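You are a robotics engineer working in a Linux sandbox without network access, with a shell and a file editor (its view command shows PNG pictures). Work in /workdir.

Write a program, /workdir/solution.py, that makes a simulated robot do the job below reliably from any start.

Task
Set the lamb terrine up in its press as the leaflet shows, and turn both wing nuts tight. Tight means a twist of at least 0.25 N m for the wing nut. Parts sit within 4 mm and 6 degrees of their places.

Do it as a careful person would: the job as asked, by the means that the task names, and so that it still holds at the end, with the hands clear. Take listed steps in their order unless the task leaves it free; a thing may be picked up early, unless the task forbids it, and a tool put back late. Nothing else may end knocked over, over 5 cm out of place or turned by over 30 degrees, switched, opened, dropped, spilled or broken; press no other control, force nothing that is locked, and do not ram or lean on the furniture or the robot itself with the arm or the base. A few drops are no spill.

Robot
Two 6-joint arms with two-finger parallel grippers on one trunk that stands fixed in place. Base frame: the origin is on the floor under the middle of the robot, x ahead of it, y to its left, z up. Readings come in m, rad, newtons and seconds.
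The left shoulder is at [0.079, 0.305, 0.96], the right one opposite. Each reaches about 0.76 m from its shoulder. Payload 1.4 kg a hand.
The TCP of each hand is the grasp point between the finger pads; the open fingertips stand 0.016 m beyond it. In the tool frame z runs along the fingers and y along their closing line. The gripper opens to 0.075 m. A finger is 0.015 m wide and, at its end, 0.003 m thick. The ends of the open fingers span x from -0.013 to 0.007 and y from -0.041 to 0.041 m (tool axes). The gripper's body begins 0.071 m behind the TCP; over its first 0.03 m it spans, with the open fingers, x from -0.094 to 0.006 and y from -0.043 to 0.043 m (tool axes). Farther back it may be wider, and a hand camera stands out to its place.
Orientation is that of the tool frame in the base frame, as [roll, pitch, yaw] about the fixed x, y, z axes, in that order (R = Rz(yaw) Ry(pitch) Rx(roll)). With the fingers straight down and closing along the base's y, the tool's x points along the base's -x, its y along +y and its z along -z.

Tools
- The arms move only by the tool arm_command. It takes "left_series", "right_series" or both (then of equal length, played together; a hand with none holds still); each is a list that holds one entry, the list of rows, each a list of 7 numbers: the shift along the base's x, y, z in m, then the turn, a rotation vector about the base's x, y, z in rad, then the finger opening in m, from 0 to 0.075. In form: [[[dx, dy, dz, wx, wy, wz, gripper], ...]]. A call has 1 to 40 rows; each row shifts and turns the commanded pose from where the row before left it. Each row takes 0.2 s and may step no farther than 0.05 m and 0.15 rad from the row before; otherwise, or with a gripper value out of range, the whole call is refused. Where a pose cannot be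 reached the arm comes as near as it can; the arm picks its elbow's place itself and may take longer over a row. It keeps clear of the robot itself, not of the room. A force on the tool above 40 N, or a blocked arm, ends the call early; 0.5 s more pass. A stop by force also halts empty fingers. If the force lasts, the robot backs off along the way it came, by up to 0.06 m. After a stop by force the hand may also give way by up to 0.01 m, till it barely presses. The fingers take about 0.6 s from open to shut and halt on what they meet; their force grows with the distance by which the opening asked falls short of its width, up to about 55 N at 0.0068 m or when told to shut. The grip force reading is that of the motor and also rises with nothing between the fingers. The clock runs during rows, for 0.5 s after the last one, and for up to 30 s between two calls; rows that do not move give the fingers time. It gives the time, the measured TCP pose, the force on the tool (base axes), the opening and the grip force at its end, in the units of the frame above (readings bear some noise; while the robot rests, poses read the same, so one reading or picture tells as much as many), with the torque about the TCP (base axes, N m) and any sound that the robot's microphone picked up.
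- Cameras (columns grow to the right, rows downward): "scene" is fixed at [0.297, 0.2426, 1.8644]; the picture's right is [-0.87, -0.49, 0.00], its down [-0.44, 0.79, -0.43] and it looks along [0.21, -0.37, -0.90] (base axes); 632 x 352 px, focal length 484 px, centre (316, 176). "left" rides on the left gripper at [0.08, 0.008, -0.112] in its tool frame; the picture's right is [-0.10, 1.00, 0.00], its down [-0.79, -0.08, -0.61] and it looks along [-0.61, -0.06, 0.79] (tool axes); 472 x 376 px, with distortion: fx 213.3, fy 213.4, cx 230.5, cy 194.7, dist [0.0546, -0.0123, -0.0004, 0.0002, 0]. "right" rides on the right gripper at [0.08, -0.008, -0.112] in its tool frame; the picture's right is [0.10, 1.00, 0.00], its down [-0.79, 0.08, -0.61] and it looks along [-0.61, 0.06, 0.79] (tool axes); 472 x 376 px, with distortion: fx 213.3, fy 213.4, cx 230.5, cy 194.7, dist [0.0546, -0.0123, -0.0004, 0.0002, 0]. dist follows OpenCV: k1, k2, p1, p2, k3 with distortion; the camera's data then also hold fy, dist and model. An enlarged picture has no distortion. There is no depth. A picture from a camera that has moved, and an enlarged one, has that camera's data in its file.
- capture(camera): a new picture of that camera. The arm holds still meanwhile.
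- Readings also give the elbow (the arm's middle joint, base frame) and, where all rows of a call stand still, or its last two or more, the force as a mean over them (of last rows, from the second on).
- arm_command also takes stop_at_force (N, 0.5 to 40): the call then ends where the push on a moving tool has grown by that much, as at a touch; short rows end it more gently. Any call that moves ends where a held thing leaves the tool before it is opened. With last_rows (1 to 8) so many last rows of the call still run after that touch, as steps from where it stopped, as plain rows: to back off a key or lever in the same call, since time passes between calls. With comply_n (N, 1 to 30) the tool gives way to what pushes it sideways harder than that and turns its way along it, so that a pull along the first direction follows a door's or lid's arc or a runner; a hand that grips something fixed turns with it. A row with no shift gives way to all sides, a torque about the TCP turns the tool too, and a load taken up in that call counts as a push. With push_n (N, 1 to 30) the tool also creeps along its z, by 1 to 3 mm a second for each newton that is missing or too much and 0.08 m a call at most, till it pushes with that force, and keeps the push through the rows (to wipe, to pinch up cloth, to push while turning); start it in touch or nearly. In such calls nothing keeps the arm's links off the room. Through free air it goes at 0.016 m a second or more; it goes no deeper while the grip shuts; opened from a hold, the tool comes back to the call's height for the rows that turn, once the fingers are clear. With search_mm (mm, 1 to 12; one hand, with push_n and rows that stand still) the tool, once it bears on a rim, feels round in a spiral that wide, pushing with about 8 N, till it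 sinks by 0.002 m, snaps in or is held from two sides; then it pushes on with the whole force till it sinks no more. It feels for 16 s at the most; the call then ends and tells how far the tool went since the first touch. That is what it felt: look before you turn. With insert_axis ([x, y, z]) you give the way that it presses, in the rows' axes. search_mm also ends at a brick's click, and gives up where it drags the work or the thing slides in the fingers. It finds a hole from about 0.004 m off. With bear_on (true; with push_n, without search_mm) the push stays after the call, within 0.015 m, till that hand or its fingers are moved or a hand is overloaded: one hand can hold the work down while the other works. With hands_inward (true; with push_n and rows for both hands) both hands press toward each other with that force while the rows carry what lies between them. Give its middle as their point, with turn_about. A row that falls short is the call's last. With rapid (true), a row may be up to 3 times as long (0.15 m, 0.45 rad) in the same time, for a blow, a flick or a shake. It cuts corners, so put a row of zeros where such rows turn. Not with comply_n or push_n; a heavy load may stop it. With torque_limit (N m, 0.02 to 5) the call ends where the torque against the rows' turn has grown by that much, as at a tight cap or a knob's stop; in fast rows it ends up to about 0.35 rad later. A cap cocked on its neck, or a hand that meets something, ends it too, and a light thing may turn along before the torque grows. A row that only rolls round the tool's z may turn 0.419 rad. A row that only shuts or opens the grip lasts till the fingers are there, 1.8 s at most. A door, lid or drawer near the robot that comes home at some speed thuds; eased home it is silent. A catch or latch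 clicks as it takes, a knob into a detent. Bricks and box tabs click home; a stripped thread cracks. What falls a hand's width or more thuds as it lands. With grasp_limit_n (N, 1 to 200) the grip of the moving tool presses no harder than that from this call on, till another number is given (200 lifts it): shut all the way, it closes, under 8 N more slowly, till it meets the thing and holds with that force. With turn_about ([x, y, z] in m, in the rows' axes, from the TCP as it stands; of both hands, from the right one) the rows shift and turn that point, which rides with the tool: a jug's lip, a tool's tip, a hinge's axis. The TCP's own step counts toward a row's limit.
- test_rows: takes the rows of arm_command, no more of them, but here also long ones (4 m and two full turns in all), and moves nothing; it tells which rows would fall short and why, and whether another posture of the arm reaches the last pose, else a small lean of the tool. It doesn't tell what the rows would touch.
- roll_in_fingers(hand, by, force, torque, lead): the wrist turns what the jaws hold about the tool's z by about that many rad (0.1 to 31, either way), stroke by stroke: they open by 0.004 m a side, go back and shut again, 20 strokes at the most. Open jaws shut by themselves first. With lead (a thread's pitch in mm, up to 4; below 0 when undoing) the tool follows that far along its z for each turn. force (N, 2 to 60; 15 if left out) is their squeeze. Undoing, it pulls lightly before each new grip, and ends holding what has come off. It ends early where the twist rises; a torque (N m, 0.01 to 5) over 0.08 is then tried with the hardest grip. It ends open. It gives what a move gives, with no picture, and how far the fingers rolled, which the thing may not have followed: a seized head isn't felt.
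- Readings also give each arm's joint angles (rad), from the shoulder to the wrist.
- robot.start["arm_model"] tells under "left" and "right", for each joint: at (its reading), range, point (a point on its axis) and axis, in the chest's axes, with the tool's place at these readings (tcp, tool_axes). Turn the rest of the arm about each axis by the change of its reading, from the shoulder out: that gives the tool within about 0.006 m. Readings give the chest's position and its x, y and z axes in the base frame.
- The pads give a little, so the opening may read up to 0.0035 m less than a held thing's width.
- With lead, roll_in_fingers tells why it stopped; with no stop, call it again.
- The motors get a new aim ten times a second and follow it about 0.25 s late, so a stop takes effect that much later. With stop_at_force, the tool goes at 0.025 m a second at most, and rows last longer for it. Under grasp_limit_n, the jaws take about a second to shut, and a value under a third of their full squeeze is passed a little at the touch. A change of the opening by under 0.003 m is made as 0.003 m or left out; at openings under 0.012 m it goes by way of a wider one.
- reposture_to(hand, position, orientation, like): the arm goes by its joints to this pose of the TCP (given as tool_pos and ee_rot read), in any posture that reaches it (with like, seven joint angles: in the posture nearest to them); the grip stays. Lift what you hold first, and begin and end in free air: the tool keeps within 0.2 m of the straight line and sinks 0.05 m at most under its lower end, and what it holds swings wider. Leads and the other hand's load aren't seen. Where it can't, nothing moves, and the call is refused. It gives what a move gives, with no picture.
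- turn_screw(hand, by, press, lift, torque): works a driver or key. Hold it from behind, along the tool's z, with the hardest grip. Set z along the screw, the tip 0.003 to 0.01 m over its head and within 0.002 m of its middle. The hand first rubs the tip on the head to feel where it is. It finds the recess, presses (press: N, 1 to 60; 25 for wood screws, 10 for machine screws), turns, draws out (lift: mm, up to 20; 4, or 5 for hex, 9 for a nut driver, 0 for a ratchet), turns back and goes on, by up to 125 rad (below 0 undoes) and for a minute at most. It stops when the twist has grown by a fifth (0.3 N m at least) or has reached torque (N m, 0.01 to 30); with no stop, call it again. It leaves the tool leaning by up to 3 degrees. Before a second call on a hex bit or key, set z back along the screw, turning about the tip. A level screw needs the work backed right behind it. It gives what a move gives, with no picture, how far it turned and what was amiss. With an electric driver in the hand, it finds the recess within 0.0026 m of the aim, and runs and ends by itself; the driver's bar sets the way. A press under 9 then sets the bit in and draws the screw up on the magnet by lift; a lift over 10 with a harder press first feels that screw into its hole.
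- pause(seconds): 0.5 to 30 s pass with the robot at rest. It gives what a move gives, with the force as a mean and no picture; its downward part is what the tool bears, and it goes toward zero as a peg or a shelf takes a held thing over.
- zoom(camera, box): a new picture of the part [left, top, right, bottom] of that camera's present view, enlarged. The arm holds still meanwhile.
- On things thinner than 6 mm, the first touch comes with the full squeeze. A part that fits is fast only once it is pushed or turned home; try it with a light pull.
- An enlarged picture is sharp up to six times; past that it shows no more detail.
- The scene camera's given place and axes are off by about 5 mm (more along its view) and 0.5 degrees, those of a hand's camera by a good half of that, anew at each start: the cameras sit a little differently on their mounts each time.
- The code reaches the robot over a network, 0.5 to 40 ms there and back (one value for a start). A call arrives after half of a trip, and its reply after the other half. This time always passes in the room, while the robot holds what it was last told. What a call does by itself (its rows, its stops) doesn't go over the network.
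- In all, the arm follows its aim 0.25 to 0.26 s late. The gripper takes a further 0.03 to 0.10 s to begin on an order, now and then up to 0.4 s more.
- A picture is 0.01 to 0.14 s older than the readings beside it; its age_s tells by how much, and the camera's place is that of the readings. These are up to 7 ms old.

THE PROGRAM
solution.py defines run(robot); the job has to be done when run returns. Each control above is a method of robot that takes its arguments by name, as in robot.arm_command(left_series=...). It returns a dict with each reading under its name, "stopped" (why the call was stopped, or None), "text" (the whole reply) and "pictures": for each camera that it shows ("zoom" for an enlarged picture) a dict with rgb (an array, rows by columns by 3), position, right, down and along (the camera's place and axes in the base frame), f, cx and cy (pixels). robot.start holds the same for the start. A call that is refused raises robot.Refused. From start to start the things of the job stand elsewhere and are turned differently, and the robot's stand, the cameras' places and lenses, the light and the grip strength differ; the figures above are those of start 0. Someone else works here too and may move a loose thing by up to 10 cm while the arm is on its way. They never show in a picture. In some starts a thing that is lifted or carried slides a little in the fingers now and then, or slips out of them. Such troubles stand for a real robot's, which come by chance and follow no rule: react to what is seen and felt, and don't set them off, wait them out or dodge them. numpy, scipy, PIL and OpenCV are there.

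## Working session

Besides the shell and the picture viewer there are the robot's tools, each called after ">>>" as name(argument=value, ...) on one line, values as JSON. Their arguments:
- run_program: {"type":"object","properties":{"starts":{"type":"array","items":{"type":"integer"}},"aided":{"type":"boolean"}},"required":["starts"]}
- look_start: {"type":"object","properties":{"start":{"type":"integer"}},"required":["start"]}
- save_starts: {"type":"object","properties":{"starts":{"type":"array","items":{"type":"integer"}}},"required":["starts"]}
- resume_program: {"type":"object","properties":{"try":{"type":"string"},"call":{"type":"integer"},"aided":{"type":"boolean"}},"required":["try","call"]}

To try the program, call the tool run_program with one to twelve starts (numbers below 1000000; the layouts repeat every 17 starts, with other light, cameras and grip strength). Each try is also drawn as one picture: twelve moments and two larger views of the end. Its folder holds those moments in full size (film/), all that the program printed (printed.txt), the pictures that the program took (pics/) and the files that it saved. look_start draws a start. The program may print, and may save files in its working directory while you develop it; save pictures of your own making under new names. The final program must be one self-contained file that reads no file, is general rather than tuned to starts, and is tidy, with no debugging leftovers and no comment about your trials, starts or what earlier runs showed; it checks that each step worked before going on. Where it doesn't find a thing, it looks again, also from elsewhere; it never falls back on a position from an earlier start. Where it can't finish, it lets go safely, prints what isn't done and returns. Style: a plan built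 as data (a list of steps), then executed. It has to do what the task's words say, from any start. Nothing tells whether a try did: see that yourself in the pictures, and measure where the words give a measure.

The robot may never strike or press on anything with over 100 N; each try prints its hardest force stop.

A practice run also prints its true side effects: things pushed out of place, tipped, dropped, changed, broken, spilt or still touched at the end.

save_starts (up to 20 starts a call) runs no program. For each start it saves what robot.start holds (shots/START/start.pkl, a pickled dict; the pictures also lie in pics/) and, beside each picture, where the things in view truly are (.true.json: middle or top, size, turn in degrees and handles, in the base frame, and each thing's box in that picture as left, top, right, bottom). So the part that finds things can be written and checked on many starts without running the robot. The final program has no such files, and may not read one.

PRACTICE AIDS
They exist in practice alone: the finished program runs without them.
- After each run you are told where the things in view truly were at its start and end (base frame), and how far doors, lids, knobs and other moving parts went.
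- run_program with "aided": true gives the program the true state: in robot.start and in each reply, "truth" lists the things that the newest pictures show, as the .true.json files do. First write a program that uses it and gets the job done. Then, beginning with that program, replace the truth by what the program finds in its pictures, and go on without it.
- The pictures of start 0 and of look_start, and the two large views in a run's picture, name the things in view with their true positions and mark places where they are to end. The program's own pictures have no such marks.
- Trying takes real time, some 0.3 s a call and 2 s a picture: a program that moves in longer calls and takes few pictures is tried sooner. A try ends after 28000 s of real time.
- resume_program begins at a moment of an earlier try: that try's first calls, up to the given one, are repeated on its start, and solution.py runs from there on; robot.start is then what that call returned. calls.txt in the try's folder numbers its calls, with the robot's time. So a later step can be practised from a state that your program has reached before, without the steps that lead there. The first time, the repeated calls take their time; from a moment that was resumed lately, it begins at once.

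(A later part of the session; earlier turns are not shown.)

```bash
cd /workdir; ls runs | tail -15; wc -l dev/[a-m]_*.py; free -m; nproc
```

```text
026_start44
026_start48
026_start49
027_start0
027_start52
027_start53
027_start55
027_start57
027_start58
027_start59
027_start60
027_start61
027_start62
027_start64
027_start67
   119 dev/a_geom.py
   161 dev/b_shape.py
   258 dev/c_parts.py
   245 dev/d_view.py
   232 dev/e_arm.py
   212 dev/f_belief.py
   102 dev/g_find.py
   358 dev/h_bench.py
   371 dev/i_plan.py
   576 dev/j_skills.py
   136 dev/k_nuts.py
    55 dev/l_main.py
  2825 total
               total        used        free      shared  buff/cache   available
Mem:            3984         327        3714          13         134        3657
Swap:              0           0           0
2
```

```bash
cd /workdir/runs; grep -A25 "END" 027_start60/log.txt | cut -c1-220 | head -50; for s in 67 53 59; do echo == $s; ls -la 027_start$s; tail -5 027_start$s/log.txt | cut -c1-200; done
```

```text
 145   222   552 END       ~~~~~~~^^^^^^^^^^^^^^^^^^^^^^^^^^^^^^^^^^^^^^^^^^^^^^^^^^^^^^^^^^^^^^^^^^^^^^^^^^^^^^^^^^^^^^
  File "solution.py", line 1270, in guesses
    view = view.part(apply(back, np.r_[spots[::37], spots[::37] + UP * 0.07]), scale)
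  File "solution.py", line 587, in part
    left, top = np.clip(pixels.min(0) - 8, 0, [self.width - 16, self.height - 16]).astype(int)
                        ~~~~~~~~~~^^^
    return umr_minimum(a, axis, None, out, keepdims, initial, where)
ValueError: zero-size array to reduction operation minimum which has no identity

 145   222   552 STATE 99 call 145
== 67
total 3820
drwxr-xr-x  4 agent agent    4096 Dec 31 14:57 .
drwxr-xr-x 95 agent agent    4096 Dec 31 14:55 ..
-rw-r--r--  1 agent agent     244 Jan  1  1970 calls.txt
drwxr-xr-x  2 agent agent    4096 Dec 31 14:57 film
-rw-r--r--  1 agent agent 1067941 Jan  1  1970 film.png
-rw-r--r--  1 agent agent     183 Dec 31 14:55 log.txt
-rw-r--r--  1 agent agent       5 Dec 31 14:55 moves.pkl
drwxr-xr-x  2 agent agent    4096 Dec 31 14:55 pics
-rw-r--r--  1 agent agent       0 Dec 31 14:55 printed.txt
-rw-r--r--  1 agent agent  736692 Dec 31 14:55 see001.jpg
-rw-r--r--  1 agent agent  152967 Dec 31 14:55 solution.py
-rw-r--r--  1 agent agent 1920424 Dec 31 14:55 state00.pkl
   0     0     7 STATE 0 call 0
   0     0     7 STEP stand the base within reach 0
   0     0     7 free left
   1     2     9 free right
  15    12    29   see 1 scene f1738 z-1.0 
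== 53
total 4108
drwxr-xr-x  4 agent agent    4096 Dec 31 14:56 .
drwxr-xr-x 95 agent agent    4096 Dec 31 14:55 ..
-rw-r--r--  1 agent agent     259 Jan  1  1970 calls.txt
drwxr-xr-x  2 agent agent    4096 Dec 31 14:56 film
-rw-r--r--  1 agent agent 1135211 Jan  1  1970 film.png
-rw-r--r--  1 agent agent     183 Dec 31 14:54 log.txt
-rw-r--r--  1 agent agent       5 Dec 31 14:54 moves.pkl
drwxr-xr-x  2 agent agent    4096 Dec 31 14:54 pics
-rw-r--r--  1 agent agent       0 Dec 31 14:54 printed.txt
-rw-r--r--  1 agent agent  959100 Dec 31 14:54 see001.jpg
-rw-r--r--  1 agent agent  152967 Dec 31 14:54 solution.py
-rw-r--r--  1 agent agent 1920424 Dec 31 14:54 state00.pkl
   0     0     2 STATE 0 call 0
   0     0     2 STEP stand the base within reach 0
   0     0     2 free left
   1     2     4 free right
  16    12    19   see 1 scene f1453 z-1.0 
== 59
total 4032
drwxr-xr-x  4 agent agent    4096 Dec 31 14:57 .
drwxr-xr-x 95 agent agent    4096 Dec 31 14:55 ..
-rw-r--r--  1 agent agent     259 Jan  1  1970 calls.txt
drwxr-xr-x  2 agent agent    4096 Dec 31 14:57 film
-rw-r--r--  1 agent agent 1077894 Jan  1  1970 film.png
-rw-r--r--  1 agent agent     183 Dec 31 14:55 log.txt
-rw-r--r--  1 agent agent       5 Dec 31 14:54 moves.pkl
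drwxr-xr-x  2 agent agent    4096 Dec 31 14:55 pics
-rw-r--r--  1 agent agent       0 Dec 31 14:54 printed.txt
-rw-r--r--  1 agent agent  941503 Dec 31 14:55 see001.jpg
-rw-r--r--  1 agent agent  152967 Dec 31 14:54 solution.py
-rw-r--r--  1 agent agent 1920424 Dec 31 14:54 state00.pkl
   0     0     4 STATE 0 call 0
   0     0     4 STEP stand the base within reach 0
   0     0     4 free left
   1     2     6 free right
  16    12    26   see 1 scene f1611 z-1.0 
```

```bash
cd /workdir/dev; cat g_find.py; sed -n 1,245p d_view.py
```

```text
# ---------------------------------------------------------------- finding things

def ground(solids, points):
    """The height of the table, or of what lies on it, at these points."""
    return np.max([np.full(len(points), TABLE)] + [shape.top(place, points) for shape, place in solids], axis=0)


def lowered(shape, place, solids):
    """The place moved up or down until the shape rests on the solids."""
    points = apply(place, shape.skin)
    return shifted(place, UP * np.max(ground(solids, points) - points[:, 2]))


def steadiness(shape, place, solids):
    """How far the shape's middle lies inside the points on which it rests."""
    points = apply(place, shape.skin)
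    feet = points[points[:, 2] - ground(solids, points) < 0.8 * MM, :2]
    if len(feet) < 3:
        return -1.0
    return cv2.pointPolygonTest(cv2.convexHull(np.float32(feet / MM)), apply(place, shape.middle)[:2] / MM, True) * MM


def lies(kind, rests, step, yaws=None):
    """The ways in which a thing may lie, each with its middle over the origin and its foot at height zero."""
    for rest in rests:
        upright = rest[2, 2] > 0.99
        period = 2 * np.pi / len(kind.symmetries[kind.symmetries[:, 2, 2] > 0]) if upright else 2 * np.pi
        for yaw in np.arange(0, period, step) if yaws is None else yaws:
            posture = turned(UP * yaw) @ rest
            middle, foot = apply(posture, kind.shape.middle), apply(posture, kind.shape.hull)[:, 2].min()
            yield shifted(posture, [-middle[0], -middle[1], -foot])


def guesses(kind, view, camera, area, solids, yaws, count):
    """The likeliest places of a thing in a view, from its colour and a coarse match of its edges."""
    step = 0.003 if kind.small else 0.007
    (left, near), (right, far) = area
    spots = np.stack(np.meshgrid(np.arange(left, right, step), np.arange(near, far, step), 0.0), -1).reshape(-1, 3)
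    spots[:, 2] = ground(solids, spots)
    back = inverse(camera)
    middle = apply(back, spots.mean(0))
    scale = min(1.0, 3.0 / step * np.linalg.norm(middle) / view.f)
    view = view.part(apply(back, np.r_[spots[::37], spots[::37] + UP * 0.07]), scale)
    seen = apply(back, spots).astype(np.float32)
    paint = kind.paint[:: max(1, len(kind.paint) // 6) | 1]
    found = []
    for posture in lies(kind, kind.rests, min(0.26, 0.02 / kind.shape.size), yaws):
        def pixels(points, index):
            return view.project(seen[index, None] + (apply(posture, points) @ back[:3, :3].T).astype(np.float32))

        index = np.flatnonzero(view.likeness(pixels(paint, slice(None)), kind.colour).mean(1) > 0.3)
        if not len(index):
            continue
        eye = apply(inverse(shifted(posture, np.median(spots[index], 0))), camera[:3, 3])
        samples, points, outline = kind.shape.edges(eye)
        keep = np.linspace(0, len(samples) - 1, 70).astype(int)
        at = pixels(points[keep], index)
        normals = (pixels(points[keep] + kind.shape.tangent[samples[keep]] * MM, index) - at)[..., ::-1] * [1, -1]
        weight = kind.shape.weight[samples[keep]] * np.where(outline[keep], 1.0, 0.6)
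        score = view.edge_support(at, normals, 1) @ weight / weight.sum()
        score *= 0.3 + view.likeness(pixels(kind.paint, index), kind.colour).mean(1)
        for _ in range(count):
            best = score.argmax()
            found.append((score[best], shifted(posture, spots[index[best]])))
            score[np.linalg.norm(spots[index] - spots[index[best]], axis=1) < 0.25 * kind.shape.size] = 0
    found.sort(key=lambda guess: -guess[0])
    kept = []
    for score, place in found:
        if len(kept) < count and score > 0.55 * found[0][0] and all(apart(kind, place, other) > 1.6 * step for other in kept):
            kept.append(place)
    return kept


def apart(kind, a, b):
    """How far a thing's corners lie apart at two places, given its symmetry."""
    return np.linalg.norm(apply(a @ kind.symmetries, kind.shape.hull) - apply(b, kind.shape.hull), axis=2).mean(1).min()


def refine(kind, view, camera, place, spread, solids, random):
    """The place drawn onto the view's edges, and its support there."""
    back, centre = inverse(camera), apply(place, kind.shape.middle)
    view = view.part(apply(back, centre + (apply(place, kind.shape.hull) - centre) * (1.2 + 0.03 / kind.shape.size)))
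    twists = twist_about(apply(back, centre), back[:3, :3]) * spread
    covers = [(shape, back @ other, -0.001) for shape, other in solids if shape.high[2] > 0.027]
    step, _, (contour,) = fit_edges(view, [kind.shape], lambda z: [back @ nudged(place, z * spread, centre)], [twists],
                                    covers, random)
    place = nudged(place, step * spread, centre)
    return place, kind.support(contour, back @ place) * min(1.0, len(contour.index) / 40) - 0.004 * step @ step


def find(kind, view, camera, area, floors, solids, taken, random, yaws=None):
    """The best place of a thing of this kind in the area, away from the places that are taken, and its support."""
    best = None, 0.0
    spread = spread_of((3, 3, 1.5), 12) if kind.small else spread_of((5, 5, 2), (2.5, 2.5, 3))
    for place in guesses(kind, view, camera, area, floors, yaws, (10 if kind.small else 5) * (1 + len(taken))):
        centre = apply(place, kind.shape.middle)
        if all(np.linalg.norm((centre - apply(other, kind.shape.middle))[:2]) > min(0.2, 0.33 * kind.shape.size)
               for other in taken):
            best = max(best, refine(kind, view, camera, place, spread, solids, random), key=lambda fit: fit[1])
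    return best



# ---------------------------------------------------------------- pictures

def camera_pose(picture):
    axes = np.array([picture["right"], picture["down"], picture["along"]]).T
    return pose(picture["position"], Rotation.from_matrix(axes).as_matrix())


def pinhole(picture):
    """The image without distortion, its focal length and its centre."""
    rgb, f = np.ascontiguousarray(picture["rgb"], np.uint8), picture["f"]
    centre = np.array([picture["cx"], picture["cy"]]) - 0.5
    if picture.get("dist") is not None:
        lens = np.array([[f, 0, centre[0]], [0, picture.get("fy", f), centre[1]], [0, 0, 1]])
        f *= 1.07
        ideal = np.array([[f, 0, centre[0]], [0, f, centre[1]], [0, 0, 1]])
        rgb = cv2.undistort(rgb, lens, np.array(picture["dist"], float), None, ideal)
    return rgb, f, centre


def mosaic(wide, tiles, scale):
    """One large image from enlarged parts of a wide picture, each brought to that picture's exposure."""
    rgb, f, centre = pinhole(wide)
    rgb, f, centre = cv2.resize(rgb, None, fx=scale, fy=scale), f * scale, (centre + 0.5) * scale - 0.5
    for tile, tile_f, tile_centre in map(pinhole, tiles):
        ratio = f / tile_f
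        warp = np.c_[np.eye(2) * ratio, centre - ratio * tile_centre]
        shown = cv2.warpAffine(np.ones(tile.shape[:2], np.uint8), warp, rgb.shape[1::-1], flags=cv2.INTER_NEAREST) > 0
        tile = cv2.warpAffine(tile, warp, rgb.shape[1::-1], borderMode=cv2.BORDER_REPLICATE)[shown]
        rgb[shown] = np.clip(tile * (rgb[shown].mean(0) / tile.mean(0)), 0, 255)
    return rgb, f, centre


class View:
    """A pinhole image, with the maps of its edges and colours."""
    DIRECTIONS = 8

    def __init__(self, rgb, f, centre, cast=0.0):
        self.rgb, self.f, self.centre, self.cast = rgb, f, centre, cast
        self.height, self.width = rgb.shape[:2]
        log = np.log(cv2.GaussianBlur(rgb.astype(np.float32), (0, 0), 0.8) + 14)
        red, green, blue = cv2.split(log)
        self.tone = cv2.merge([log.mean(2), 2.4 * (red - green), 2.0 * (blue - green)])
        self.hue = cv2.merge([red - green, blue - green]) - np.float32(cast)
        self.colours, self.responses = {}, {}

    def part(self, points, scale=1.0):
        """The part of the image round these points of the camera's frame."""
        pixels = self.project(points[points[:, 2] > 0.02])
        left, top = np.clip(pixels.min(0) - 8, 0, [self.width - 16, self.height - 16]).astype(int)
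        right, bottom = np.clip(pixels.max(0) + 8, [left + 16, top + 16], [self.width, self.height]).astype(int)
        rgb = cv2.resize(self.rgb[top:bottom, left:right], None, fx=scale, fy=scale, interpolation=cv2.INTER_AREA)
        return View(rgb, self.f * scale, (self.centre - [left, top] + 0.5) * scale - 0.5, self.cast)

    def white(self):
        """The hue of the bright, nearly grey parts of the image."""
        bright = self.tone[..., 0] > np.median(self.tone[..., 0])
        hues, white = self.hue[bright & (self.rgb.max(2) < 250)], np.zeros(2)
        for reach in (0.25, 0.15, 0.1):
            near = np.linalg.norm(hues - white, axis=1) < reach
            white = np.median(hues[near], 0) if near.sum() > 200 else white
        return white + self.cast

    def likeness(self, pixels, colour):
        """How much the pixels are of a colour (0 to 1)."""
        if colour not in self.colours:
            middle, width, glare = map(np.float32, colour)
            offset, drift = (self.hue - middle) / width, GLARE * glare / width
            offset -= np.clip(offset @ drift / (drift @ drift), 0, 1)[..., None] * drift
            self.colours[colour] = np.pad(np.exp(-0.5 * np.sum(offset ** 2, -1) ** 2)[1:-1, 1:-1], 1)
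        return self.at(self.colours[colour], pixels)

    def at(self, image, pixels, *layer):
        column = np.clip(pixels[..., 0] + 0.5, 0, self.width - 1).astype(int)
        row = np.clip(pixels[..., 1] + 0.5, 0, self.height - 1).astype(int)
        return image[(*layer, row, column)]

    def project(self, points):
        return points[..., :2] / np.maximum(points[..., 2:], 1e-3) * self.f + self.centre

    def inside(self, pixels, border=3):
        return ((pixels >= border) & (pixels <= [self.width - 1 - border, self.height - 1 - border])).all(-1)

    def response(self, level):
        """For each direction, how much there is an edge across it within about 2**level pixels."""
        if level not in self.responses:
            smooth = cv2.GaussianBlur(self.tone, (0, 0), 0.8 + 0.25 * level)
            dx, dy = (cv2.Sobel(smooth, cv2.CV_32F, *order, scale=1 / 8) for order in ((1, 0), (0, 1)))
            xx, xy, yy = ((a * b).sum(2) for a, b in ((dx, dx), (dx, dy), (dy, dy)))
            total = xx + yy + 1e-9
            strength = total / (total + 0.02 ** 2) * (0.6 + 0.4 * total / (total + 0.08 ** 2))
            maps = []
            reach = 2 ** level
            disc = cv2.getStructuringElement(cv2.MORPH_RECT, (reach | 1, reach | 1))
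            for angle in np.arange(self.DIRECTIONS) * np.pi / self.DIRECTIONS:
                c, s = np.float32(np.cos(angle)), np.float32(np.sin(angle))
                share = (c * c * xx + 2 * c * s * xy + s * s * yy) / total
                maps.append(cv2.GaussianBlur(cv2.dilate(strength * share ** 4, disc), (0, 0), 0.5 * reach))
            self.responses[level] = np.array(maps)
        return self.responses[level]

    def edge_support(self, pixels, normals, level):
        direction = np.round(np.arctan2(normals[..., 1], normals[..., 0]) / np.pi * self.DIRECTIONS).astype(int)
        return self.at(self.response(level), pixels, direction % self.DIRECTIONS)

    def nearest_edges(self, pixels, normals, spread):
        """The offset along each normal to the likeliest edge, and how clear that edge is (0 to 1)."""
        reach = int(2.5 * spread + 3)
        steps = np.arange(-reach, reach + 1)
        sides = np.arange(-1, 2)[:, None, None] * 1.8 * normals[:, ::-1] * [1, -1]
        at = np.float32((pixels + sides)[:, :, None] + normals[:, None] * steps[:, None])
        left, centre, right = (cv2.remap(self.tone, side, None, cv2.INTER_LINEAR, borderMode=cv2.BORDER_REPLICATE) for side in at)
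        profile = (left + centre + right) / 3
        # The slope is taken on linear brightness so that blur does not draw an edge toward its dark side.
        light = np.exp(profile[..., 0])
        slope = np.linalg.norm(profile[:, 2:] - profile[:, :-2], axis=2) / 2
        lit = slope * light[:, 1:-1]
        before, middle, after = lit[:, :-2], lit[:, 1:-1], lit[:, 2:]
        offset = steps[2:-2] + np.clip(0.5 * (before - after) / np.minimum(before - 2 * middle + after, -1e-9), -0.5, 0.5)
        slope, askew = slope[:, 1:-1], np.linalg.norm(right - left, axis=2)[:, 2:-2] / 3.6
        clear = ((middle >= before) & (middle > after)) * slope ** 3 / (slope ** 3 + np.hypot(0.02, 1.3 * askew) ** 3)
        best = np.arange(len(pixels)), (clear * np.sqrt(middle) * np.exp(-0.5 * (offset / spread) ** 2)).argmax(1)
        return offset[best], clear[best]


class Contour:
    """The visible edge samples of one shape in one view."""

    def __init__(self, view, shape, place, covers, most=350):
        eye = inverse(place)[:3, 3]
        index, local, outline = shape.edges(eye)
        points = apply(place, local)
        keep = np.flatnonzero(view.inside(view.project(points)) & (points[:, 2] > 0.02))
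        for other, other_place, grow in covers:
            if len(keep):
                back = inverse(other_place)
                keep = keep[~other.covers(apply(back, points[keep]), back[:3, 3], grow)]
        if len(keep) > most:
            keep = keep[np.linspace(0, len(keep) - 1, most).astype(int)]
        self.view, self.index, self.local = view, index[keep], local[keep]
        self.tangent = shape.tangent[self.index]
        self.weight = shape.weight[self.index] * np.where(outline[keep], 1.0, 0.6)
        self.move(place)

    def move(self, place):
        self.points = apply(place, self.local)
        self.pixels = self.view.project(self.points)
        heading = self.view.project(self.points + self.tangent @ place[:3, :3].T * 1e-4) - self.pixels
        self.normals = unit(heading[:, ::-1] * [1, -1])
        self.scale = self.view.f / np.maximum(self.points[:, 2], 0.02)

    def gradient(self, direction):
        """How each pixel moves along the given image direction for a twist about the camera."""
        direction = np.broadcast_to(direction, self.pixels.shape)
        flat = self.points[:, :2] / self.points[:, 2:]
        pull = np.c_[direction, -np.sum(direction * flat, 1)] * self.scale[:, None]
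        return np.c_[pull, np.cross(self.points, pull)]

    def support(self):
        """The share of the samples that lie on an edge of the picture; those count most that fix its weakest direction."""
        if len(self.index) < 6:
            return 0.0
        tolerance = 0.8 + 0.4 * MM * np.median(self.scale)
        offset, clear = self.view.nearest_edges(self.pixels, self.normals, tolerance)
        weight = self.weight / self.weight.sum()
        borne = weight * clear * np.exp(-0.5 * (offset / tolerance) ** 2)
        lever = np.sum((self.pixels - self.pixels.mean(0)) * self.normals[:, ::-1] * [1, -1], 1)
        motion = np.c_[self.normals, lever / np.linalg.norm(self.pixels.std(0) + 1e-6)]
        shown, expected = (motion.T * share @ motion + 0.02 * share.sum() * np.eye(3) for share in (borne, weight))
        return 0.4 * borne.sum() + 0.6 * np.linalg.eigvals(np.linalg.solve(expected, shown)).real.min()


def coarse_fit(view, contours, twists, random):
    """Searches the whole prior, in whitened coordinates, for the step that lays the contours on edges."""
    motion = np.concatenate([np.stack([c.gradient(d) @ t for d in np.eye(2)], 1) for c, t in zip(contours, twists)])
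    pixels, normals = (np.concatenate([getattr(c, key) for c in contours]) for key in ("pixels", "normals"))
    weight = np.concatenate([c.weight * np.sqrt(60 / max(len(c.weight), 15)) for c in contours])
    keep = random.permutation(len(pixels))[:260]
    motion, pixels, normals, weight = motion[keep], pixels[keep], normals[keep], weight[keep]
    _, gains, modes = np.linalg.svd(motion.reshape(-1, motion.shape[2]) / np.sqrt(len(keep)), full_matrices=False)
    modes = modes[:12][gains[:12] > 0.7]
    if not len(modes):
        return np.zeros(motion.shape[2])
    gains, motion = gains[:len(modes)], (motion @ modes.T).astype(np.float32)

    def merit(steps, level):
        moved = pixels + np.moveaxis(motion @ steps.T.astype(np.float32), 2, 0)
        return 70 * view.edge_support(moved, normals, level) @ weight / weight.sum() - 0.5 * np.sum(steps ** 2, 1)

    top = int(np.clip(np.log2(gains[0] / 1.5), 0, 4))
    steps = random.normal(0, 1.15, (2500, len(modes)))
    steps[0] = 0
    steps = steps[np.argsort(-merit(steps, top))[:60]]
    for level in np.repeat(np.arange(top, -1, -1), 2):
        spread = np.minimum(0.7, 0.55 * 2 ** level / gains)
        trials = steps[:, None] + random.normal(0, 1, (len(steps), 900 // len(steps), len(modes))) * spread
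        trials[:, 0] = steps
        merits = merit(trials.reshape(-1, len(modes)), level).reshape(len(steps), -1)
        steps = trials[np.arange(len(steps)), merits.argmax(1)][np.argsort(-merits.max(1))[:max(6, len(steps) * 3 // 5)]]
    return steps[0] @ modes


def edge_equations(contour, twist, spread):
    """The weighted normal equations that draw a contour onto its nearest edges."""
    noise = np.hypot(0.5, 0.25 * MM * contour.scale)
    width = max(spread, 1.2 * np.median(noise))
    offset, clear = contour.view.nearest_edges(contour.pixels, contour.normals, width)
    weight = contour.weight * clear / (1 + (offset / (0.7 * width)) ** 2) ** 2 / noise ** 2
    weight /= max(1.0, len(offset) / 40)
    rows = contour.gradient(contour.normals)
    return twist.T @ (rows.T * weight @ rows) @ twist, twist.T @ (rows.T @ (weight * offset))


def fit_edges(view, shapes, places, twists, covers, random):
    """Finds the step, in whitened coordinates, that lays the shapes on the view's edges.

    places(step) gives their poses in the camera's frame and twists their derivatives. Returns the step, its
    information matrix and the contours."""
    def trace(step):
        placed = list(zip(shapes, places(step)))
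        return [Contour(view, shape, place, covers + [(*other, -0.3 * MM) for other in placed[:k] + placed[k + 1:]])
                for k, (shape, place) in enumerate(placed)]

    size = twists[0].shape[1]
    step, information = np.zeros(size), np.eye(size)
    contours = trace(step)
    shown = [k for k, contour in enumerate(contours) if len(contour.index) >= 8]
    if not shown:
        return step, information, contours
    step = coarse_fit(view, [contours[k] for k in shown], [twists[k] for k in shown], random)
    for count, spread in enumerate((4, 3, 2, 2, 1.5, 1, 1)):
        if count in (0, 3):
            contours = trace(step)
        information, pull = np.eye(size), -step
        for contour, place, twist in zip(contours, places(step), twists):
            contour.move(place)
            if len(contour.index) >= 8:
                matrix, vector = edge_equations(contour, twist, spread)
                information, pull = information + matrix, pull + vector
        step = step + np.linalg.solve(information, pull)
    for contour, place in zip(contours, places(step)):
        contour.move(place)
    return step, information, contours
```

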